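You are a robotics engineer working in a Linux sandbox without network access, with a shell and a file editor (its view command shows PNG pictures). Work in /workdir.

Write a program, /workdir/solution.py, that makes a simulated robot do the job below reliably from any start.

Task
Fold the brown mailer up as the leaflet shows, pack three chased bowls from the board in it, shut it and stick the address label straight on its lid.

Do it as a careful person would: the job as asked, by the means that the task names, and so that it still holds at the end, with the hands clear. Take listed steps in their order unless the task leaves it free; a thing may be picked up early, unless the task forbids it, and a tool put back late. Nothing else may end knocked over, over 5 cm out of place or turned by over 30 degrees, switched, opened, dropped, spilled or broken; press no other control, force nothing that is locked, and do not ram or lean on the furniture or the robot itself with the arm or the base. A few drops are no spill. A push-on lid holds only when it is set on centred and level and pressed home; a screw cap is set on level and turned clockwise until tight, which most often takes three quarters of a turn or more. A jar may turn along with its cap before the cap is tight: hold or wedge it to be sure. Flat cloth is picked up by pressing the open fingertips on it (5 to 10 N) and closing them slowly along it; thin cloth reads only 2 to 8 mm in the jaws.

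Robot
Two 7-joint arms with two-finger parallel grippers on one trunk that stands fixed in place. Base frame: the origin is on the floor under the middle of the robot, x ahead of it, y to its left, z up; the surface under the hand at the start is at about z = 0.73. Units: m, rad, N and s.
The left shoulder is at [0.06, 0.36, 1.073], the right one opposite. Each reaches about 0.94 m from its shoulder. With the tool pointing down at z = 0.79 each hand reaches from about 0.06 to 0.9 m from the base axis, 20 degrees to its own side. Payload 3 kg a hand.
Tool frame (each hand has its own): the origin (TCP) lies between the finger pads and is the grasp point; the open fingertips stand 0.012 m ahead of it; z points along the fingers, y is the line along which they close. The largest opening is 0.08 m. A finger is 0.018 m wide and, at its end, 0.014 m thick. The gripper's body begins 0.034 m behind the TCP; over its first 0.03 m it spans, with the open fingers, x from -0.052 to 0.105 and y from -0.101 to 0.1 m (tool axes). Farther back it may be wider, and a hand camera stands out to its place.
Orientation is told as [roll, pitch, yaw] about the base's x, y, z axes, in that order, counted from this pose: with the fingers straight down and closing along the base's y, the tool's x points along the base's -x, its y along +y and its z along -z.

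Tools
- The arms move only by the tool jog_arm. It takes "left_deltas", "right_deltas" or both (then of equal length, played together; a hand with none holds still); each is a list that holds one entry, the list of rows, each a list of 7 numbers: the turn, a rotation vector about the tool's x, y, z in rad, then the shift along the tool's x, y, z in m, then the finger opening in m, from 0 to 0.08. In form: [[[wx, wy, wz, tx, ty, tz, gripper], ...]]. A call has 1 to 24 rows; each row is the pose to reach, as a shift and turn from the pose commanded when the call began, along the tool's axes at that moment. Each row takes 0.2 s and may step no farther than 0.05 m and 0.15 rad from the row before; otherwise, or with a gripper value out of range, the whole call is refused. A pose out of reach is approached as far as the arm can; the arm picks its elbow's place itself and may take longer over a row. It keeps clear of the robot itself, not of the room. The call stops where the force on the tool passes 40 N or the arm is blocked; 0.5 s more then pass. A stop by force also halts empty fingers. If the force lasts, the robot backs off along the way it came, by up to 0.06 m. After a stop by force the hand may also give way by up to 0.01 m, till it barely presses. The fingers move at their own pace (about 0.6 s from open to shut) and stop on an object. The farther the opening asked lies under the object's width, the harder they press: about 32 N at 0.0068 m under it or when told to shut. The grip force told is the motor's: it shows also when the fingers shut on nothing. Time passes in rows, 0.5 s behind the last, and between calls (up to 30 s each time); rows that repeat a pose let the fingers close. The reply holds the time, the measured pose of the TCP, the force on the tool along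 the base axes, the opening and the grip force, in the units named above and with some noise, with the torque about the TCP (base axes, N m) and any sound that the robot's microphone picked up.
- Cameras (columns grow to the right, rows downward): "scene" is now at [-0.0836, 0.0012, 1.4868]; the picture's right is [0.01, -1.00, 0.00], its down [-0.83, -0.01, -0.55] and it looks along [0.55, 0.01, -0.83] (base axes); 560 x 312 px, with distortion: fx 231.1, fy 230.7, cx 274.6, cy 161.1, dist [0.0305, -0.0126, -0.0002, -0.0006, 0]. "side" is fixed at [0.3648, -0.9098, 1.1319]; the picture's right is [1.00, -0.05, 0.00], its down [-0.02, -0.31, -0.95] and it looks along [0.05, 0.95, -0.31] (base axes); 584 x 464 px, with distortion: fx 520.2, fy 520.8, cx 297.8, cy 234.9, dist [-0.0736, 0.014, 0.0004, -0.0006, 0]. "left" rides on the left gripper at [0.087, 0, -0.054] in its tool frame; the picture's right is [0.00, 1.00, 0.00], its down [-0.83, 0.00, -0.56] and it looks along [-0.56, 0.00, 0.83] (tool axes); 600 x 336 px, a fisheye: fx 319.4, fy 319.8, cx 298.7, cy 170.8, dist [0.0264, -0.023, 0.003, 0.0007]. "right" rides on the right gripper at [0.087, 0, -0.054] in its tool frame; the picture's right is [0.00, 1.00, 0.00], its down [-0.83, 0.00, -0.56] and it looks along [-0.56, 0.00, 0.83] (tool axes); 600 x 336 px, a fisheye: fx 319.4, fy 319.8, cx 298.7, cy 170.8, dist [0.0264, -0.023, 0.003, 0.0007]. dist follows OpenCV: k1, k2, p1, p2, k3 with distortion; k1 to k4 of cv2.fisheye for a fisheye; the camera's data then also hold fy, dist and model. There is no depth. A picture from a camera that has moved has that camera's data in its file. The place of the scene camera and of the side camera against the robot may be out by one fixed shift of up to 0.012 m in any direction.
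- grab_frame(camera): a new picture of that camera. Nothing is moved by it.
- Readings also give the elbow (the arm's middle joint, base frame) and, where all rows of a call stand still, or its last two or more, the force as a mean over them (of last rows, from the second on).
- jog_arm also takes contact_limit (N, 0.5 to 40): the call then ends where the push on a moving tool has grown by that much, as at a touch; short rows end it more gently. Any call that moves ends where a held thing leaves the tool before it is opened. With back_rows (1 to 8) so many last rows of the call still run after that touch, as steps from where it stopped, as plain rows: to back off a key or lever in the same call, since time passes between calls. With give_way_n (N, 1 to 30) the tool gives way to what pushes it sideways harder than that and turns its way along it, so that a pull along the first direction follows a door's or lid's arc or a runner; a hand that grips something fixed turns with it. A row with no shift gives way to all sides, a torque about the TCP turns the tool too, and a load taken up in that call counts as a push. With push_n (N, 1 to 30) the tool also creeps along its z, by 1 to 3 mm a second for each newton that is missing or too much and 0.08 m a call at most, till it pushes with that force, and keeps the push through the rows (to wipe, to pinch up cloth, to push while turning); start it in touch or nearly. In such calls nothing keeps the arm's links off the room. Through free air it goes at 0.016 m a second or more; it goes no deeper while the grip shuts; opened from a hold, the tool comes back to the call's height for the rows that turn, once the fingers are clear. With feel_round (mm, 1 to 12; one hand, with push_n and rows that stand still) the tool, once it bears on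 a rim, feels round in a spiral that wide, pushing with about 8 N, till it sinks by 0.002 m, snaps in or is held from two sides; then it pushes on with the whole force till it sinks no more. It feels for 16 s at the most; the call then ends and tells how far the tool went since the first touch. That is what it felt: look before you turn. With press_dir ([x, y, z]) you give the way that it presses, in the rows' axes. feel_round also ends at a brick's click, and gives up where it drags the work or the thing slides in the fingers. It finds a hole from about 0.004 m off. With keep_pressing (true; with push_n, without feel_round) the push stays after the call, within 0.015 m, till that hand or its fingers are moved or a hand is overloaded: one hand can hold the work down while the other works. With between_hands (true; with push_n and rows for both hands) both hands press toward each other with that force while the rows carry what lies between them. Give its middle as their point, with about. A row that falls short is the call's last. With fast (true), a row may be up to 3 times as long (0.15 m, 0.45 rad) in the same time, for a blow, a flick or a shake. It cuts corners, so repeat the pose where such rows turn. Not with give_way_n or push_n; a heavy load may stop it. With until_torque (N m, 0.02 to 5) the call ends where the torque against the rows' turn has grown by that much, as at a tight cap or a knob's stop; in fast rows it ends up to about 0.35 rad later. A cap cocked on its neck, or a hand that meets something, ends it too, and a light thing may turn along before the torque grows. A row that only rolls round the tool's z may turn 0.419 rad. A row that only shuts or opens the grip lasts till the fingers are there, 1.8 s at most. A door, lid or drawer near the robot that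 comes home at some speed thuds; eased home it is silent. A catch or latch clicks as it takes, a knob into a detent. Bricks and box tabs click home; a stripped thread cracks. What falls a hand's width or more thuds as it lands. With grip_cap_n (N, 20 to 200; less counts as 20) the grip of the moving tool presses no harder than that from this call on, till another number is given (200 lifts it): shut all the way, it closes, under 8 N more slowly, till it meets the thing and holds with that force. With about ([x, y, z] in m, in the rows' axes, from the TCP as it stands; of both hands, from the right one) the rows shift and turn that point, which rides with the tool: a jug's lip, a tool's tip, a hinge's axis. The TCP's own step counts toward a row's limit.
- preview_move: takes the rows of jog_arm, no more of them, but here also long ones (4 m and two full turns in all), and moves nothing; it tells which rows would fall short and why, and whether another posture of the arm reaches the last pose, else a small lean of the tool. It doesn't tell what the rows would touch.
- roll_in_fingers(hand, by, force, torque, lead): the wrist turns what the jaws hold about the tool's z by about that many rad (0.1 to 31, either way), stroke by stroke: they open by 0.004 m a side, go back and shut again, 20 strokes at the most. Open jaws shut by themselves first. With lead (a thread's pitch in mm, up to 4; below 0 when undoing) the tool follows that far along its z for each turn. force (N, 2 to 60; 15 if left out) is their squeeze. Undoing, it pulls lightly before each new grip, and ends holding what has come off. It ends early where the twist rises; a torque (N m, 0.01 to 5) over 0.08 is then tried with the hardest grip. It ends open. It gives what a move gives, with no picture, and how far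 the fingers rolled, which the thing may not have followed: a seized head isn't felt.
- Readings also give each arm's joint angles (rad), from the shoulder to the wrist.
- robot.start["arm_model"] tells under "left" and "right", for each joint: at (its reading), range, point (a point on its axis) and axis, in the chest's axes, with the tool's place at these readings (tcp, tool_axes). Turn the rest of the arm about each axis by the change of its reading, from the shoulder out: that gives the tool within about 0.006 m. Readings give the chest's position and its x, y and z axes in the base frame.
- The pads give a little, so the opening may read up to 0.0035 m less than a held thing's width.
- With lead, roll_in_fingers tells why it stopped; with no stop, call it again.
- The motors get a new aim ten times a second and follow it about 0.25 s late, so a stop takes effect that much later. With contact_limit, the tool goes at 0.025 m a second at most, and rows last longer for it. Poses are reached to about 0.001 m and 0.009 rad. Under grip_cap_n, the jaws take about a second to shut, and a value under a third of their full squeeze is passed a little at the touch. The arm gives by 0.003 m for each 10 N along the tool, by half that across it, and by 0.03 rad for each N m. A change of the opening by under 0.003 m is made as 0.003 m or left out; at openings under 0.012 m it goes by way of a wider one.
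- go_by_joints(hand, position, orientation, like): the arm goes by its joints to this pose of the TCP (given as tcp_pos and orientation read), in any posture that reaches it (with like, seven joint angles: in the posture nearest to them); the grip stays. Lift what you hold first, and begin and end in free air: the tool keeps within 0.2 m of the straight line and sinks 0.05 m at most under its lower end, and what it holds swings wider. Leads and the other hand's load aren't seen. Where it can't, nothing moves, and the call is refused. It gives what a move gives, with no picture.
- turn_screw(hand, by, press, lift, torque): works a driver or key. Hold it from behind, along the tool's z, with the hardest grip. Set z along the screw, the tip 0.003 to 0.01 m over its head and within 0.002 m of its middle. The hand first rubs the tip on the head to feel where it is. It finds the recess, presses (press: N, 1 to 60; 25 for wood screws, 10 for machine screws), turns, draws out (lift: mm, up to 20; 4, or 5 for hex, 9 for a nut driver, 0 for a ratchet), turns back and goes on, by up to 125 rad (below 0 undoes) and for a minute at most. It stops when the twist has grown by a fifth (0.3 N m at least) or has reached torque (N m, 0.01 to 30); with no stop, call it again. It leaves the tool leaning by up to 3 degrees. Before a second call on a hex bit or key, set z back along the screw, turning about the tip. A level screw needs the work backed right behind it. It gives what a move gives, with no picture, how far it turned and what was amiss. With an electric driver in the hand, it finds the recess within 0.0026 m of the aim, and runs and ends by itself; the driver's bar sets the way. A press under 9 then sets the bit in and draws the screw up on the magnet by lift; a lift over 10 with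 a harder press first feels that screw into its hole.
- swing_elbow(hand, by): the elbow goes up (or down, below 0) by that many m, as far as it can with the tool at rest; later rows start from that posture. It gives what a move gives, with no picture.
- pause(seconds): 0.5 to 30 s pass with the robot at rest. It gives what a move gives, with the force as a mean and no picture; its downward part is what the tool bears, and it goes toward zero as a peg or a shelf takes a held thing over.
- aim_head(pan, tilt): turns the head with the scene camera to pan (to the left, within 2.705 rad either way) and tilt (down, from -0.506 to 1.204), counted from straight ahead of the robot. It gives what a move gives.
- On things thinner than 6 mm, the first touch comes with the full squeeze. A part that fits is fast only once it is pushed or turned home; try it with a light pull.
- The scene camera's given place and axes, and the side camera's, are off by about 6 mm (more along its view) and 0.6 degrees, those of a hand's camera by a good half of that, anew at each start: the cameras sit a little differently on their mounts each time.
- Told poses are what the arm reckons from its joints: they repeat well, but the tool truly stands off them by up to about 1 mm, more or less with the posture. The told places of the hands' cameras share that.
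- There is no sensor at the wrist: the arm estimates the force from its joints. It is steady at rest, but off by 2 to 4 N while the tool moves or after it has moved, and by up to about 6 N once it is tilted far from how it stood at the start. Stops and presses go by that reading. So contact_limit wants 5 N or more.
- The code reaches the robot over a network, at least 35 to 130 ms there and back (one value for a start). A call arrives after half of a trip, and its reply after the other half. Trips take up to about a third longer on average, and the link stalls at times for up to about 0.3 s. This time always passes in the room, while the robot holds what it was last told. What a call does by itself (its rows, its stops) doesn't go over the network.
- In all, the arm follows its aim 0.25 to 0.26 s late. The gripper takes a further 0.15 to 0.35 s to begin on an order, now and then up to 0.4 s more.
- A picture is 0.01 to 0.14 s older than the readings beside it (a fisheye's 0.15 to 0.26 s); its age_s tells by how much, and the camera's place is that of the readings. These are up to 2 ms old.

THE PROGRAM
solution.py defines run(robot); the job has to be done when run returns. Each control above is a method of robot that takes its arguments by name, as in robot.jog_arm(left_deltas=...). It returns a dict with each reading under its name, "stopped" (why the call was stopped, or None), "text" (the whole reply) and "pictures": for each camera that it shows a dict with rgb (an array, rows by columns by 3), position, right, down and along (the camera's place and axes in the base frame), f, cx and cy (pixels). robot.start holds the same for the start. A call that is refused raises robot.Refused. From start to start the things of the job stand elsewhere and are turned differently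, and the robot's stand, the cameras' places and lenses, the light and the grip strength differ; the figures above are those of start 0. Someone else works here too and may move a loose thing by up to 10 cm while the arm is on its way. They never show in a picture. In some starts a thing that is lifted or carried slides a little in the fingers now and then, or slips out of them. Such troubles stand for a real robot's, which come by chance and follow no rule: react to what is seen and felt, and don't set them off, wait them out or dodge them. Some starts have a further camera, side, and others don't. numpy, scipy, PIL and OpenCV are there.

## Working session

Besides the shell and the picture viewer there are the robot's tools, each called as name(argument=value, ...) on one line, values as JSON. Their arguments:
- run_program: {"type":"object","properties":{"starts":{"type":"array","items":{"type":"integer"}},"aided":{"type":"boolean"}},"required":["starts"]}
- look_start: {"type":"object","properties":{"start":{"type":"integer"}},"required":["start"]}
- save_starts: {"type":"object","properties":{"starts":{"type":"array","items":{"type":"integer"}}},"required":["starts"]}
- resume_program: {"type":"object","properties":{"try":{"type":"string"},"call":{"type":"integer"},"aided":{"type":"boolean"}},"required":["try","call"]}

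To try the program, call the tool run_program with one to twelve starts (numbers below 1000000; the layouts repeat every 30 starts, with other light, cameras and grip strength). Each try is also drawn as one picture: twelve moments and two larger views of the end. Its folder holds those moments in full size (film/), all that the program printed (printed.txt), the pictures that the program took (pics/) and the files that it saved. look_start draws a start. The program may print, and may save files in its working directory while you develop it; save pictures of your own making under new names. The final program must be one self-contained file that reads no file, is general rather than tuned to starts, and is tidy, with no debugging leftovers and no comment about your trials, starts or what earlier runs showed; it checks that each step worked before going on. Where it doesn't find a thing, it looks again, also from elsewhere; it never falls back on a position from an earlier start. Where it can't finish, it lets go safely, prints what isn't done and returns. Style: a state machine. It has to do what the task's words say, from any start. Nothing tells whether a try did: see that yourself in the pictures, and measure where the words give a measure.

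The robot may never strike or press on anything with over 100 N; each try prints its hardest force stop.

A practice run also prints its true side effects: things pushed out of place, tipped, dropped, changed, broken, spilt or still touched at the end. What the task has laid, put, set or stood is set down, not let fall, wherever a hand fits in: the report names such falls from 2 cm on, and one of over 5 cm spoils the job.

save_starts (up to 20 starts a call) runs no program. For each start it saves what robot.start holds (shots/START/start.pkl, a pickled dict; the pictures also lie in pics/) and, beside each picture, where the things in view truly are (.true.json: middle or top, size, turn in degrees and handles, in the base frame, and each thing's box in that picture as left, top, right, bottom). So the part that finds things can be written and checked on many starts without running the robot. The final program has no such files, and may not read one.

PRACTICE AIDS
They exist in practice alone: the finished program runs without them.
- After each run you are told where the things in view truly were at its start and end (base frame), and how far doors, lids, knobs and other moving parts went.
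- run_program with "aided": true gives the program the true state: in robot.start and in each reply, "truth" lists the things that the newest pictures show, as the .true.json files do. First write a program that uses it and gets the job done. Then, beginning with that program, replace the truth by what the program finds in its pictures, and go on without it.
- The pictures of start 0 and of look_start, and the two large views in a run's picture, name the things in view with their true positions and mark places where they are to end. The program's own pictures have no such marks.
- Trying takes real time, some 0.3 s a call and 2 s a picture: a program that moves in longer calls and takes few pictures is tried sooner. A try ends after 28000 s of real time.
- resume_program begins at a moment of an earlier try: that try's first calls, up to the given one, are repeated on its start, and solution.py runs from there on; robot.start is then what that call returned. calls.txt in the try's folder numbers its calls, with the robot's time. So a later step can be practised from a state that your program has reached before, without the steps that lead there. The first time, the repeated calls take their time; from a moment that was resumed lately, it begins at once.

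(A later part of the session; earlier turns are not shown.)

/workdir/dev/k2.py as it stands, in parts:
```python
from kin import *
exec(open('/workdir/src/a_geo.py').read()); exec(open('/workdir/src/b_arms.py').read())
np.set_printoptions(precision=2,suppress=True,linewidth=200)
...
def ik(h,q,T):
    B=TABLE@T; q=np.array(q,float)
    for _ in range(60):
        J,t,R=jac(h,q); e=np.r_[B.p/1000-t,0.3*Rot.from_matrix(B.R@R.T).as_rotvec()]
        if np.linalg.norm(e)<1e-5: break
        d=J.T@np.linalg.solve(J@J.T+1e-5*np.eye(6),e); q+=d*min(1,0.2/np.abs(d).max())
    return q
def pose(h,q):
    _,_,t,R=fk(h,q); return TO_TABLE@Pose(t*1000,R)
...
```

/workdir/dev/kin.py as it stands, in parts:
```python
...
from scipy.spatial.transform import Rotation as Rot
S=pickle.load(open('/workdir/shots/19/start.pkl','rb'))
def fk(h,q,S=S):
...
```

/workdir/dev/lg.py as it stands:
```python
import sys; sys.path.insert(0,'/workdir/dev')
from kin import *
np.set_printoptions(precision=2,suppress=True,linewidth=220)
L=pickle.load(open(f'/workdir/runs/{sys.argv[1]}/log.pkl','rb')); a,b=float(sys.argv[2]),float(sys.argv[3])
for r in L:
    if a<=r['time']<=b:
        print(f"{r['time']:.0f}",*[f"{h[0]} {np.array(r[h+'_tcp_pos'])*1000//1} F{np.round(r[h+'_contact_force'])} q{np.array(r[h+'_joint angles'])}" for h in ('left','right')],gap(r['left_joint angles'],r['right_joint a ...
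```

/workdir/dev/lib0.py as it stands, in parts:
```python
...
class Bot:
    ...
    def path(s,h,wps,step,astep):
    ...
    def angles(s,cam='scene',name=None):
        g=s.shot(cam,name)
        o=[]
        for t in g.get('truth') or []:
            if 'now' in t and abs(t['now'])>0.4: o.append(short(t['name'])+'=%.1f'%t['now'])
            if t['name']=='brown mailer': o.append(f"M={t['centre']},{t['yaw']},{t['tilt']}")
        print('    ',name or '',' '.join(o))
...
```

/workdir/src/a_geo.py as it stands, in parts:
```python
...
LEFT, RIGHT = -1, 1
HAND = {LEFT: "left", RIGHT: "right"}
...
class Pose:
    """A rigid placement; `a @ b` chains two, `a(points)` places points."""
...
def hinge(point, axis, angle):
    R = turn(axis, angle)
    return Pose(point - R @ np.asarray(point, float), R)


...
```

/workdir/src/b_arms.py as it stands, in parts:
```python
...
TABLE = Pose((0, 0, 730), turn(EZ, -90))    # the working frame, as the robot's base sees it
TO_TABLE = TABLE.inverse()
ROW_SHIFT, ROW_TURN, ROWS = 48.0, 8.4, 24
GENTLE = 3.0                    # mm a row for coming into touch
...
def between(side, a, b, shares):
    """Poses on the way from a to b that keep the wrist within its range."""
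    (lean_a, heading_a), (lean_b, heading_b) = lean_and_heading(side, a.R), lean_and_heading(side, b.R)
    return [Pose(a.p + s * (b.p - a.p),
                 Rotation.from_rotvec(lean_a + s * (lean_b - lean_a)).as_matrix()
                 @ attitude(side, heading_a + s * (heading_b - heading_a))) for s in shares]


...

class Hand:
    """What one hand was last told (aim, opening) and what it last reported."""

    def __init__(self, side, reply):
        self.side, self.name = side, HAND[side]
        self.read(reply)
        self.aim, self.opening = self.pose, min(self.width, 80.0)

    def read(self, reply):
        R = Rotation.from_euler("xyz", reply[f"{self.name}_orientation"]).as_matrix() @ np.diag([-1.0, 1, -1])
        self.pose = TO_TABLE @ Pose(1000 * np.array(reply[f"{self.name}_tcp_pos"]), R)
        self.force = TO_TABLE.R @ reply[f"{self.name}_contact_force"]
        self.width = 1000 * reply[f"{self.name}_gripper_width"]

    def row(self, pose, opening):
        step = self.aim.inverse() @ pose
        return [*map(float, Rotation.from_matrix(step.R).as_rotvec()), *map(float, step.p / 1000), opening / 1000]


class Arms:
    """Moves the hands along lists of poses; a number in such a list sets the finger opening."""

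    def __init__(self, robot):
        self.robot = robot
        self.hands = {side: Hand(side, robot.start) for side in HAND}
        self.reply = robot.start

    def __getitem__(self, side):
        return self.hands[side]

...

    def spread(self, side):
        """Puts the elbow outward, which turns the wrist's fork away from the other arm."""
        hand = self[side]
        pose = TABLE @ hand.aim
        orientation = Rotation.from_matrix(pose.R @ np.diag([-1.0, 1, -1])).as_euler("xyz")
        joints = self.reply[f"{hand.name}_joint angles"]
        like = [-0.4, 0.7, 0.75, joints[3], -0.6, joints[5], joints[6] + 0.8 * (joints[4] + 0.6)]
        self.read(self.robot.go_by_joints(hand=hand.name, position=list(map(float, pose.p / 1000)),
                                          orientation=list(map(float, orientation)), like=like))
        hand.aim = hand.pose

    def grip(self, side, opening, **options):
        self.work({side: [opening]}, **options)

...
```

```bash
cd /workdir; grep -A9 '<over>' runs/038_start19/printed.txt | cut -c1-150; echo; grep -A9 '<over>' runs/041_start49/printed.txt | cut -c1-150 | head -12; python3 dev/lg.py 054_start49 195 260 | cut -c1-200
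```

```text
   <over> M=-3,507,1,y1,t0 LWT=70 LIW=26 TF=1 LOW=90 LFE=90 LBE=90 LID=3 RLW=-1 FW=92
   <deep> M=-3,507,2,y1,t0 LIW=41 LOW=90 LFE=90 LWT=99 TF=1 LBE=90 LID=3 FW=91 BW=90
   <> M=-4,508,1,y1,t0 LOW=89 LIW=103 LFE=90 LWT=71 TF=1 LBE=90 LID=2 FW=91 BW=90
[palm] t=218 l tip=[-97.8  -5.1  11.6] e=[ 2.1 -0.2  9.6] F=[ 2.1 -6.5 22. ] w=13.4
[shut] t=220 l tip=[-99.6  -4.8  11.5] e=[0.4 0.1 9.5] F=[-2.3 -6.3 24.4] w=9.2
   <> M=-4,508,1,y1,t0 LOW=90 LIW=106 LFE=90 LWT=74 LBE=90 LID=2 FW=91 BW=91
   <> M=-4,507,2,y1,t0 LWT=77 TF=1 LIW=102 LOW=90 LFE=90 LBE=90 LID=2 RLW=-1 FW=91
   !! heard: click, click
[press] t=230 l tip=[-97.9  -4.8  55.8] e=[ 1.6  0.2 11.8] F=[-4.1 -9.8 30. ] w=0.0
   <rolled> M=-4,507,1,y1,t0 TF=1 LWT=91 LIW=88 LOW=90 LFE=90 LBE=90 LID=2 RLW=-1 FW=91 M=-4,507,2,y1,t0
--
   <over> M=-104,508,1,y1,t0 RWT=82 RIW=10 ROW=90 LFE=90 RFE=90 RBE=90 LIW=88 FW=91 LWT=91 LOW=90
   <deep> M=-103,508,1,y1,t0 RIW=40 ROW=90 RWT=99 RFE=90 RBE=90 LFE=90 LIW=88 FW=91 LOW=90 LWT=91
    stop: stopped in row 3 (right hand): the held thing left the tool;
   <> M=-104,508,1,y1,t0 ROW=90 RIW=104 RFE=90 RWT=70 RBE=90 LFE=90 LIW=88 FW=91 LOW=90 LWT=91
[palm] t=328 r tip=[98.7 -3.9 11.8] e=[-1.3  1.   9.8] F=[ 4.7 -4.9 23.3] w=12.8
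[shut] t=331 r tip=[99.8 -3.6 11.8] e=[-0.3  1.4  9.8] F=[ 5.5 -5.  22.4] w=9.3
   <> M=-105,508,2,y1,t0 ROW=90 RIW=106 RFE=90 RWT=75 RBE=90 LFE=90 LIW=88 FW=91 LOW=90 LWT=91
   <> M=-105,508,2,y1,t0 RWT=78 LFE=90 RIW=101 ROW=90 RFE=90 LIW=88 FW=91 RBE=90 LOW=90 LWT=91
   !! heard: click, click
[press] t=341 r tip=[97.7 -4.6 55.6] e=[-1.8  0.3 11.6] F=[ 7.4 -5.9 27.4] w=0.0

195 l [517. 222. 838.] F[-0. -1. -0.] q[ 0.41  0.25 -0.17  2.46  1.22  0.54  0.73] r [474. -77. 768.] F[-0.  0. -0.] q[-0.81  1.21  1.07  2.31 -1.58  0.58 -0.2 ] (302, 'fork', 'l7')
196 l [517. 222. 838.] F[-1. -0. -0.] q[ 0.41  0.25 -0.16  2.46  1.22  0.54  0.73] r [472. -99. 824.] F[-0.  1. -0.] q[-0.96  1.14  1.22  2.42 -1.44  0.63 -0.29] (300, 'fork', 'l7')
200 l [518. 222. 838.] F[-1. -1. -0.] q[ 0.41  0.25 -0.17  2.46  1.22  0.54  0.73] r [622. -30. 932.] F[-1.  0. -0.] q[-0.57  1.16  1.36  1.74 -0.92  1.16 -0.58] (221, 'fork', 'l7')
202 l [518. 222. 838.] F[-1. -1. -0.] q[ 0.41  0.25 -0.17  2.46  1.22  0.54  0.73] r [622. -30. 932.] F[-1.  0. -0.] q[-0.57  1.16  1.36  1.74 -0.92  1.16 -0.58] (221, 'fork', 'l7')
205 l [517. 223. 838.] F[ 0. -1. -1.] q[ 0.41  0.25 -0.17  2.46  1.22  0.54  0.73] r [582. -30. 934.] F[-2.  1.  7.] q[-0.69  1.06  1.39  2.   -1.09  0.95 -0.44] (200, 'fork', 'l7')
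208 l [523. 237. 793.] F[ 1. -2. -0.] q[ 0.55  0.38 -0.25  2.44  0.28  0.34  0.07] r [582. -31. 934.] F[-3.  2.  8.] q[-0.69  1.06  1.39  2.   -1.09  0.95 -0.44] (178, 'fork', 'l7')
214 l [525. 120. 827.] F[-0.  2. -1.] q[ 0.74  0.37 -0.24  2.31  0.19  0.48  0.36] r [582. -31. 933.] F[-2. -0.  8.] q[-0.69  1.06  1.39  2.   -1.09  0.96 -0.45] (97, 'l7', 'l7')
215 l [526. 102. 797.] F[-0.  1.  2.] q[ 0.73  0.46 -0.2   2.26  0.22  0.43  0.36] r [582. -31. 933.] F[-2. -1.  8.] q[-0.69  1.06  1.39  2.   -1.09  0.95 -0.45] (82, 'l7', 'l7')
218 l [526. 102. 797.] F[1. 0. 2.] q[ 0.73  0.46 -0.2   2.27  0.22  0.43  0.36] r [582. -31. 933.] F[-2. -1.  8.] q[-0.69  1.06  1.39  2.   -1.09  0.95 -0.45] (82, 'l7', 'l7')
219 l [525.  93. 785.] F[0. 1. 3.] q[ 0.73  0.5  -0.19  2.25  0.24  0.41  0.38] r [582. -31. 933.] F[-2. -1.  8.] q[-0.69  1.06  1.39  2.   -1.09  0.95 -0.45] (76, 'l7', 'l7')
222 l [524.  86. 756.] F[2. 1. 2.] q[ 0.72  0.58 -0.16  2.21  0.26  0.36  0.38] r [582. -31. 933.] F[-3. -1.  7.] q[-0.69  1.06  1.39  2.   -1.09  0.95 -0.45] (73, 'l7', 'l7')
223 l [525.  92. 755.] F[-1.  0. -0.] q[ 0.71  0.58 -0.16  2.21  0.26  0.36  0.37] r [582. -31. 933.] F[-2. -3.  7.] q[-0.69  1.06  1.39  2.   -1.09  0.95 -0.45] (78, 'l7', 'l7')
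224 l [526.  92. 755.] F[ 0.  0. -1.] q[ 0.71  0.58 -0.16  2.21  0.26  0.36  0.36] r [582. -31. 933.] F[-2. -3.  7.] q[-0.69  1.06  1.39  2.   -1.09  0.95 -0.45] (78, 'l7', 'l7')
226 l [526.  97. 755.] F[ 0. -4.  2.] q[ 0.69  0.57 -0.14  2.23  0.27  0.35  0.34] r [582. -31. 933.] F[-1. -2.  6.] q[-0.69  1.06  1.39  2.   -1.09  0.95 -0.44] (85, 'l7', 'l7')
226 l [526.  97. 755.] F[ 1. -4.  2.] q[ 0.69  0.57 -0.14  2.23  0.27  0.35  0.34] r [582. -31. 933.] F[-1. -2.  6.] q[-0.69  1.06  1.39  2.   -1.09  0.95 -0.44] (85, 'l7', 'l7')
228 l [527. 100. 756.] F[ 0. -6.  4.] q[ 0.68  0.57 -0.14  2.23  0.27  0.35  0.33] r [582. -31. 933.] F[-1. -1.  6.] q[-0.69  1.06  1.39  2.   -1.09  0.95 -0.44] (88, 'l7', 'l7')
229 l [526. 101. 756.] F[-1. -1.  4.] q[ 0.68  0.57 -0.15  2.23  0.26  0.35  0.34] r [582. -31. 933.] F[-1. -1.  6.] q[-0.69  1.06  1.39  2.   -1.09  0.95 -0.44] (87, 'l7', 'l7')
230 l [528. 101. 754.] F[-9. -1. 23.] q[ 0.69  0.58 -0.15  2.23  0.26  0.34  0.34] r [582. -31. 933.] F[-1. -1.  6.] q[-0.69  1.06  1.39  2.   -1.09  0.95 -0.44] (88, 'l7', 'l7')
231 l [528. 102. 754.] F[-6. -1. 24.] q[ 0.69  0.58 -0.16  2.23  0.26  0.34  0.34] r [582. -31. 933.] F[-1. -1.  6.] q[-0.69  1.06  1.39  2.   -1.09  0.95 -0.44] (87, 'l7', 'l7')
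232 l [528. 102. 754.] F[-6. -1. 24.] q[ 0.69  0.58 -0.16  2.23  0.25  0.34  0.34] r [582. -31. 933.] F[-1. -1.  6.] q[-0.69  1.06  1.39  2.   -1.09  0.95 -0.44] (87, 'l7', 'l7')
235 l [527. 103. 754.] F[ 0.  3. -0.] q[ 0.72  0.58 -0.18  2.23  0.28  0.36  0.32] r [582. -31. 933.] F[-2.  0.  8.] q[-0.69  1.06  1.39  2.   -1.09  0.95 -0.44] (87, 'l7', 'l7')
236 l [528. 102. 754.] F[ 1. -1. -1.] q[ 0.72  0.58 -0.18  2.23  0.28  0.36  0.32] r [582. -31. 933.] F[-2.  0.  8.] q[-0.69  1.06  1.39  2.   -1.09  0.95 -0.44] (87, 'l7', 'l7')
237 l [528. 103. 814.] F[ 0.  0. -2.] q[ 0.76  0.43 -0.24  2.27  0.22  0.46  0.37] r [582. -30. 933.] F[-2.  1.  6.] q[-0.69  1.06  1.39  2.   -1.09  0.95 -0.44] (80, 'l7', 'l7')
238 l [526. 103. 809.] F[ 0.  1. -0.] q[ 0.76  0.43 -0.23  2.27  0.22  0.45  0.36] r [582. -30. 933.] F[-2.  1.  7.] q[-0.69  1.06  1.39  2.   -1.09  0.95 -0.44] (81, 'l7', 'l7')
239 l [526. 103. 810.] F[ 0.  1. -0.] q[ 0.76  0.43 -0.23  2.27  0.22  0.45  0.36] r [582. -30. 933.] F[-2.  1.  7.] q[-0.69  1.06  1.39  2.   -1.09  0.95 -0.44] (81, 'l7', 'l7')
241 l [527. 102. 799.] F[-0. -1.  4.] q[ 0.74  0.46 -0.22  2.26  0.24  0.43  0.35] r [582. -30. 933.] F[-2.  1.  7.] q[-0.69  1.06  1.39  2.   -1.09  0.95 -0.44] (79, 'l7', 'l7')
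242 l [527. 101. 797.] F[-8.  1. 29.] q[ 0.74  0.47 -0.21  2.26  0.25  0.42  0.34] r [581. -30. 933.] F[-2.  1.  6.] q[-0.69  1.06  1.39  2.   -1.09  0.95 -0.44] (81, 'l7', 'l7')
244 l [528. 101. 797.] F[-7. -1. 28.] q[ 0.74  0.47 -0.21  2.26  0.25  0.42  0.34] r [581. -30. 933.] F[-2.  1.  6.] q[-0.69  1.06  1.39  2.   -1.09  0.95 -0.44] (81, 'l7', 'l7')
245 l [527. 103. 841.] F[ 0. -0. -1.] q[ 0.77  0.36 -0.26  2.28  0.18  0.52  0.39] r [582. -30. 933.] F[-2.  1.  6.] q[-0.69  1.06  1.39  2.   -1.09  0.95 -0.44] (81, 'l6b', 'l7')
246 l [527. 103. 841.] F[ 0. -1. -1.] q[ 0.77  0.36 -0.26  2.28  0.18  0.52  0.39] r [582. -31. 935.] F[-1.  0. -1.] q[-0.69  1.06  1.39  2.   -1.09  0.96 -0.44] (82, 'l6b', 'l7')
248 l [527. 103. 841.] F[ 1. -0. -1.] q[ 0.77  0.36 -0.26  2.28  0.18  0.52  0.39] r [582. -31. 935.] F[-2.  0.  0.] q[-0.69  1.05  1.39  2.   -1.08  0.96 -0.44] (81, 'l6b', 'l7')
249 l [527. 103. 840.] F[ 1. -1. -1.] q[ 0.77  0.36 -0.26  2.28  0.18  0.52  0.39] r [ 580.  -49. 1003.] F[-1.  0. -1.] q[-0.79  1.01  1.54  2.01 -0.99  1.07 -0.48] (100, 'l7', 'l7')
252 l [472. 122. 891.] F[ 1. -0. -0.] q[ 0.57  0.1  -0.05  2.48  0.01  0.56 -1.03] r [ 537. -217. 1000.] F[-1. -1. -0.] q[-1.32  0.61  1.7   2.29 -0.7   1.06  0.78] (252, 'fork', 'fork')
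253 l [431. 128. 907.] F[ 0. -0. -0.] q[ 0.56 -0.07 -0.    2.69  0.86  0.39 -1.79] r [ 537. -217. 1000.] F[-1. -1.  0.] q[-1.32  0.61  1.7   2.29 -0.7   1.06  0.78] (261, 'fork', 'fork')
258 l [430. 122. 904.] F[-0. -1. -1.] q[-1.22  0.85  1.49  2.64 -1.08  0.55 -0.4 ] r [ 537. -217. 1000.] F[-2. -1. -0.] q[-1.32  0.61  1.7   2.29 -0.7   1.06  0.78] (323, 'l7', 'l7')
```

```bash
cd /workdir; python3 - <<'E'
import cv2,numpy as np
d='runs/054_start49/'
ims=[cv2.imread(d+n) for n in ('over_left.png','deep_left.png','rolled_left.png')]
s=cv2.imread(d+'rolled_scene.png'); s=cv2.resize(s[110:222,180:380],(600,336),interpolation=cv2.INTER_CUBIC)
cv2.imwrite('v/a.png',np.vstack([np.hstack(ims[:2]),np.hstack([ims[2],s])]))
E
```

```text
(no output)
```

View /workdir/v/a.png

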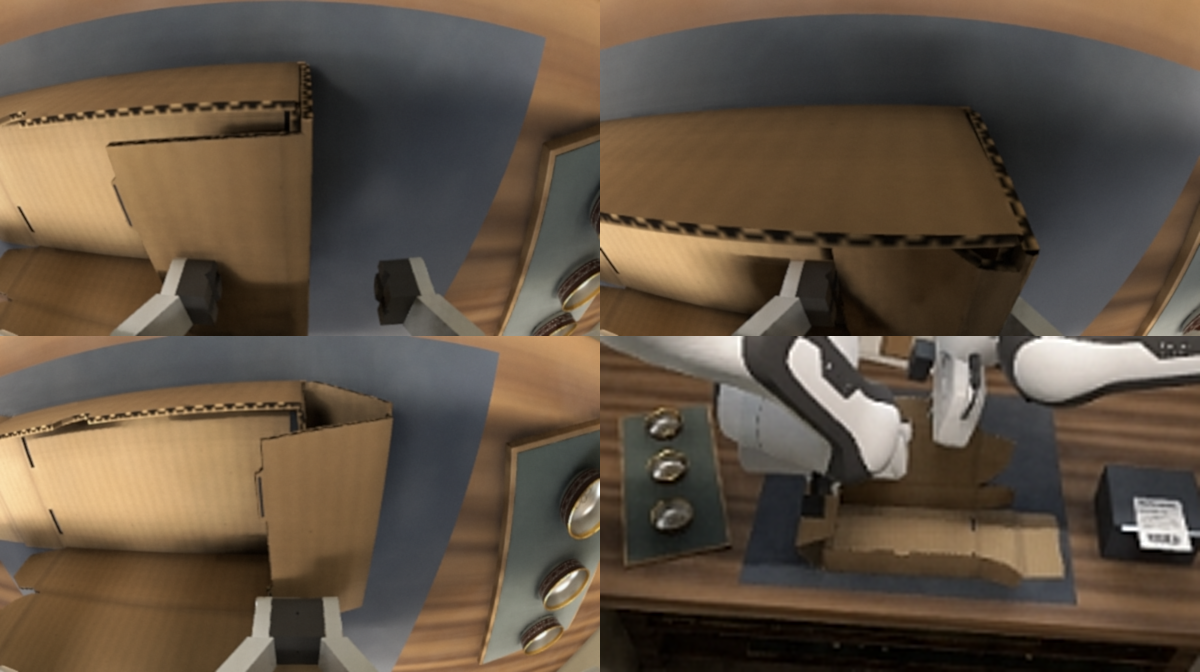

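```bash
cd /workdir; cat > dev/t2.py <<'E'
import sys; sys.path.insert(0,'/workdir/dev')
from k2 import *
L=pickle.load(open('/workdir/runs/054_start49/log.pkl','rb'))
print(S['arm_model']['left']['range'])
for h,side in (('left',LEFT),('right',RIGHT)):
    out=[]
    for a,b in zip(L,L[1:]):
        qa,qb=np.array(a[h+'_joint angles']),np.array(b[h+'_joint angles'])
        if np.abs(qa-qb).max()<0.15: continue
        A,B=pose(h,qa),pose(h,qb); q=qa
        for T in between(side,A,B,np.linspace(0,1,25)[1:]): q=ik(h,q,T)
        out.append(f"{b['time']:.0f} d={np.abs(qa-qb).max():.2f} err={(q-qb)[[0,2,4]]} q={qb[[0,2,4,5]]}")
    print(h); print('\n'.join(out[:26]))
E
python3 dev/t2.py
```

```text
[[-2.86234, 2.86234], [-1.72788, 1.72788], [-2.86234, 2.86234], [0.10472, 3.03687], [-2.86234, 2.86234], [-0.57596, 3.12414], [-3.64774, 2.07694]]
left
12 d=1.59 err=[ 0.1  -0.09  0.07] q=[ 0.48  0.22 -1.07  0.23]
16 d=0.18 err=[-0.  0. -0.] q=[ 0.57  0.1  -1.25  0.16]
24 d=0.79 err=[-0.85  0.82 -1.54] q=[ 1.27 -0.67 -0.69 -0.44]
31 d=0.27 err=[ 0.   -0.    0.01] q=[ 1.04 -0.43 -0.78 -0.05]
40 d=0.40 err=[-0.03  0.02 -0.02] q=[ 0.94 -0.29 -0.67  0.16]
45 d=2.12 err=[-0.09  0.06 -0.23] q=[-0.07  0.52 -0.46  0.09]
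52 d=1.43 err=[ 0. -0.  0.] q=[-0.25  0.8  -0.06  1.52]
59 d=0.83 err=[-0.01  0.01 -0.01] q=[-0.39  0.86 -0.18  0.7 ]
67 d=0.63 err=[ 0.   -0.    0.01] q=[-0.08  0.52 -0.44  0.07]
69 d=0.33 err=[ 0. -0.  0.] q=[-0.39  0.83 -0.33  0.21]
74 d=1.77 err=[ 0.06 -0.05  0.08] q=[ 0.61  0.01 -0.29  0.28]
96 d=0.19 err=[-0.  0. -0.] q=[ 0.59  0.03 -0.26  0.34]
101 d=1.75 err=[-0.11  0.1  -0.14] q=[ 0.02  0.24 -0.41  0.3 ]
127 d=0.28 err=[ 0. -0.  0.] q=[-0.12  0.42 -0.23  0.5 ]
132 d=2.44 err=[-0.01  0.01 -0.  ] q=[ 0.15  0.12 -0.02  0.62]
147 d=2.96 err=[-0.22  0.15 -0.5 ] q=[-0.13  0.45  0.13  0.21]
152 d=1.32 err=[0.   0.   0.04] q=[ 0.45  0.25  0.9  -0.17]
158 d=0.42 err=[ 0.01 -0.    0.01] q=[0.23 0.31 0.62 0.08]
159 d=0.24 err=[ 0.01 -0.01  0.  ] q=[0.22 0.29 0.6  0.21]
162 d=1.97 err=[0.02 0.06 0.51] q=[ 1.   -0.24  0.54 -0.15]
167 d=0.79 err=[ 0.01 -0.01  0.01] q=[0.22 0.3  0.23 0.3 ]
173 d=0.64 err=[-0.01 -0.   -0.06] q=[ 0.86 -0.27  0.36 -0.05]
174 d=0.29 err=[-0.    0.   -0.01] q=[ 1.12 -0.56  0.28  0.11]
176 d=0.78 err=[-0.2   0.19 -0.09] q=[ 0.54 -0.28  1.07  0.51]
188 d=0.86 err=[ 0.03 -0.03 -0.  ] q=[ 0.57 -0.02  2.07  0.27]
193 d=0.85 err=[-0.01  0.01 -0.  ] q=[ 0.41 -0.17  1.22  0.54]
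right
7 d=0.16 err=[ 0. -0.  0.] q=[ 0.49  0.14 -0.22  0.46]
12 d=1.57 err=[-0.01  0.01 -0.01] q=[ 0.03  0.56 -0.33  0.8 ]
29 d=0.18 err=[ 0. -0.  0.] q=[-0.14  0.61 -0.27  0.96]
41 d=0.17 err=[ 0. -0.  0.] q=[-0.15  0.64 -0.23  0.85]
47 d=0.16 err=[-0.01  0.01 -0.02] q=[-0.09  0.55 -0.28  0.7 ]
64 d=1.37 err=[ 0.03 -0.04  0.01] q=[ 0.02  0.26 -0.11  0.81]
74 d=2.35 err=[ 0.01 -0.01  0.01] q=[0.02 0.12 0.87 0.98]
79 d=0.29 err=[ 0. -0.  0.] q=[0.13 0.17 0.9  0.81]
84 d=0.84 err=[-0.04  0.04 -0.02] q=[0.13 0.25 1.13 0.71]
92 d=0.72 err=[ 0.01 -0.01  0.01] q=[0.14 0.17 0.94 0.8 ]
101 d=0.94 err=[ 0.02 -0.03  0.03] q=[ 0.49  0.01 -0.01  1.21]
108 d=1.04 err=[-0.02  0.02 -0.01] q=[0.52 0.15 0.2  1.14]
111 d=0.43 err=[-0.02  0.02 -0.02] q=[0.51 0.07 0.17 1.15]
113 d=0.17 err=[ 0. -0.  0.] q=[0.54 0.06 0.15 0.97]
124 d=0.24 err=[ 0.04 -0.05  0.03] q=[ 0.55  0.02 -0.01  0.98]
132 d=1.57 err=[ 0.01 -0.01 -0.  ] q=[0.39 0.19 0.02 0.87]
134 d=0.82 err=[ 0. -0. -0.] q=[0.45 0.08 0.84 0.43]
138 d=2.09 err=[ 1.71 -1.43  2.09] q=[-1.26  1.51 -1.25  0.75]
140 d=0.45 err=[-0.  0. -0.] q=[-0.81  1.08 -1.58  0.59]
196 d=0.15 err=[ 0.   -0.    0.01] q=[-0.96  1.22 -1.44  0.63]
200 d=0.68 err=[-0.    0.01 -0.02] q=[-0.57  1.36 -0.92  1.16]
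205 d=0.27 err=[ 0. -0.  0.] q=[-0.69  1.39 -1.09  0.95]
252 d=1.26 err=[ 0.   -0.   -0.01] q=[-1.32  1.7  -0.7   1.06]
```

```bash
cd /workdir; for r in 039_start19 040_start19 041_start49; do echo == $r; wc -l < runs/$r/calls.txt; tail -1 runs/$r/calls.txt; head -2 runs/$r/calls.txt; grep -v '^ *File\|^    ' runs/$r/printed.txt | tail -7 | cut -c1-170; done
```

```text
== 039_start19
279
279 496.5 s grab_frame
1 3.5 s jog_arm
2 5.1 s jog_arm
   <nut> M=-1,518,1,y0,t0 RFE=90 RWT=92 ROW=90 RIW=88 TF=172 RBE=90 LID=3 FW=90 RLW=-1
   <tuck> M=-1,518,2,y0,t0 RFE=90 RWT=92 ROW=90 RIW=88 RBE=90 TF=103 FW=90 RLW=-1 BW=90 LID=2
   <> M=-3,515,2,y2,t0 RFE=90 RWT=93 ROW=90 RIW=88 LLW=25 RBE=90 LWT=91 LBE=90 LOW=90 LIW=88
[wing] t=478 l tip=[-66.7  37.9  95.8] e=[-1.3  0.1 -0.9] F=[-6.  -1.6  0.2] w=0.0
   <wing> M=0,519,3,y-1,t1 RFE=90 LLW=142 RWT=93 ROW=90 RIW=88 LWT=91 RBE=90 LBE=90 LIW=88 LOW=90
   <> M=-1,518,2,y0,t0 RFE=90 RWT=93 ROW=90 RIW=88 RBE=90 LLW=82 LWT=91 FW=90 RLW=-1 LOW=90
   <> M=0,518,1,y0,t0 LLW=82 RLW=-1 LWT=91 RWT=92 ROW=90 LOW=90 RFE=90 LFE=90 RIW=88
== 040_start19
320
320 566.1 s jog_arm
1 3.5 s jog_arm
2 5.1 s jog_arm
   <> M=90,503,2,y2,t0 RLW=18 LLW=28
[wing] t=543 r tip=[60.6 41.6 96.4] e=[-0.2 -0.6 -0.3] F=[ 2.9 -0.7 -0.9] w=0.0
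   <wing> M=87,508,3,y5,t1 RLW=152 LID=-1
   <> M=87,507,2,y4,t0 RLW=88 LLW=28
   <ready> M=87,505,1,y4,t0 TF=0 RLW=88 LID=-1 LLW=28
Traceback (most recent call last):
<run_path>.Failed: a move was stopped: stopped in row 8 (right hand): the force on the tool passed its limit at 71 N (the readings are from after the stop); the commanded
== 041_start49
55
55 136.9 s jog_arm
1 3.5 s jog_arm
2 5.0 s jog_arm
   <w2> M=-2,509,1,y-1,t0 LFE=-34 FW=93 BW=22 RLW=1
   <b1r> M=-4,513,1,y1,t0 FW=93 RLW=-1 LFE=-34 BW=48 TF=1 LID=1 RFE=-36
   <b> M=-4,512,2,y1,t0 TF=1 LBE=-15 LFE=-33 LID=2 RLW=-1
   <> M=-4,512,2,y1,t0 TF=1 LBE=-15 LFE=-33 RLW=-1 LID=2
   ?? hand-hand 2 body2/block row 21/22
Traceback (most recent call last):
<run_path>.Failed: a move was stopped: stopped in row 22 (left hand): the arm was blocked (arm near the other arm); the commanded pose is now the measured one
```

```bash
cd /workdir; python3 - <<'E'
s=open('src/b_arms.py').read()
i=s.index('    def spread(self'); j=s.index('    def grip(self')
s=s[:i]+'''    def set_elbow(self, side, outward):
        """Swings the elbow to `outward` mm from the robot's middle; the hand must be well clear."""
        hand = self[side]
        if abs(hand.linkage(hand.joints)[0][ELBOW][0] - side * outward) < 30:
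            return

        def misfit(joints):
            points, _, tool = hand.linkage(joints)
            twist = Rotation.from_matrix(tool.R @ hand.aim.R.T).as_rotvec()
            return [*(tool.p - hand.aim.p), *(300 * twist), 0.05 * (points[ELBOW][0] - side * outward)]

        like = optimize.least_squares(misfit, np.clip(hand.joints, *hand.limits), bounds=hand.limits).x
        pose = TABLE @ hand.aim
        orientation = Rotation.from_matrix(pose.R @ UPSIDE_DOWN).as_euler("xyz")
        self.read(self.robot.go_by_joints(hand=hand.name, position=(pose.p / 1000).tolist(),
                                          orientation=orientation.tolist(), like=like.tolist()))
        hand.aim = hand.pose

'''+s[j:]
i=s.index('class Hand:'); j=s.index('    def row(self')
s=s[:i]+'''class Hand:
    """What one hand was last told (aim, opening) and what it last reported."""

    def __init__(self, side, start):
        self.side, self.name = side, HAND[side]
        self.model = {key: np.array(value) for key, value in start["arm_model"][self.name].items()
                      if key in ("at", "range", "point", "axis", "tcp", "tool_axes")}
        self.chest = TO_TABLE @ Pose(1000 * np.array(start["chest position"]))
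        self.limits = self.model["range"].T + [[0.1], [-0.1]]
        self.read(start)
        self.aim, self.opening = self.pose, min(self.width, 80.0)

    def read(self, reply):
        R = Rotation.from_euler("xyz", reply[f"{self.name}_orientation"]).as_matrix() @ UPSIDE_DOWN
        self.pose = TO_TABLE @ Pose(1000 * np.array(reply[f"{self.name}_tcp_pos"]), R)
        self.force = TO_TABLE.R @ reply[f"{self.name}_contact_force"]
        self.width = 1000 * reply[f"{self.name}_gripper_width"]
        self.joints = np.array(reply[f"{self.name}_joint angles"])

    def linkage(self, joints):
        """The joints' places and axes, and the tool's pose, at these joint angles."""
        pose, points, axes = self.chest, [], []
        for point, axis, angle in zip(1000 * self.model["point"], self.model["axis"], joints - self.model["at"]):
            points.append(pose(point))
            axes.append(pose.R @ axis)
            pose = pose @ hinge(point, axis / np.linalg.norm(axis), np.degrees(angle))
        return np.array(points), np.array(axes), pose @ Pose(1000 * self.model["tcp"], self.model["tool_axes"].T)

'''+s[j:]
s=s.replace('ROW_SHIFT, ROW_TURN','UPSIDE_DOWN = np.diag([-1.0, 1.0, -1.0])    # the tool\'s axes where its orientation reads zero\nELBOW = 3\nROW_SHIFT, ROW_TURN',1)
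open('src/b_arms.py','w').write(s)
import pickle
S=pickle.load(open('shots/19/start.pkl','rb')); print({k:v for k,v in S['arm_model']['left'].items()}); print(S['arm_model'].keys()); print(S.keys()); print({k:(v if k!='rgb' else v.shape) for k,v in S['pictures']['left'].items()})
E
```

```text
{'at': [0.02688, -0.34715, 0.01658, 2.47313, 0.0089, 1.01823, 0.03944], 'range': [[-2.86234, 2.86234], [-1.72788, 1.72788], [-2.86234, 2.86234], [0.10472, 3.03687], [-2.86234, 2.86234], [-0.57596, 3.12414], [-3.64774, 2.07694]], 'point': [[0.06, 0.36, 0.0], [0.06, 0.36, 0.0], [-0.0475, 0.3629, 0.2971], [0.03, 0.3594, 0.3252], [0.3995, 0.3444, 0.1929], [0.3995, 0.3444, 0.1929], [0.4872, 0.3409, 0.0857]], 'axis': [[0.0, 0.0, -1.0], [0.027, 0.9996, 0.0], [0.3402, -0.0092, -0.9403], [0.0426, 0.9991, 0.0057], [-0.8492, 0.0332, 0.527], [0.0379, 0.9993, -0.0019], [0.0026, 0.0018, 1.0]], 'slides': [False, False, False, False, False, False, False], 'tcp': [0.4869, 0.3407, -0.0143], 'tool_axes': [[-1.0, -0.0015, 0.0026], [-0.0015, 1.0, -0.0018], [-0.0026, -0.0018, -1.0]]}
dict_keys(['left', 'right'])
dict_keys(['stopped', 'text', 'time', 'left_tcp_pos', 'left_orientation', 'left_contact_force', 'left_wrist_torque', 'left_gripper_width', 'left_finger_force', 'left_joint angles', 'left_elbow', 'right_tcp_pos', 'right_orientation', 'right_contact_force', 'right_wrist_torque', 'right_gripper_width', 'right_finger_force', 'right_joint angles', 'right_elbow', 'chest position', 'chest axes', 'head pan, tilt', 'pictures', 'arm_model'])
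{'position': array([0.4024, 0.3416, 1.1083]), 'right': array([-0.0039,  1.    , -0.003 ]), 'down': array([0.8286, 0.0049, 0.5597]), 'along': array([ 5.597e-01, -2.000e-04, -8.286e-01]), 'f': 319.4, 'cx': 298.7, 'cy': 170.8, 'fy': 319.8, 'dist': array([ 0.0264, -0.023 ,  0.003 ,  0.0007]), 'model': 'fisheye', 'age_s': 0.174, 'rgb': (336, 600, 3)}
```

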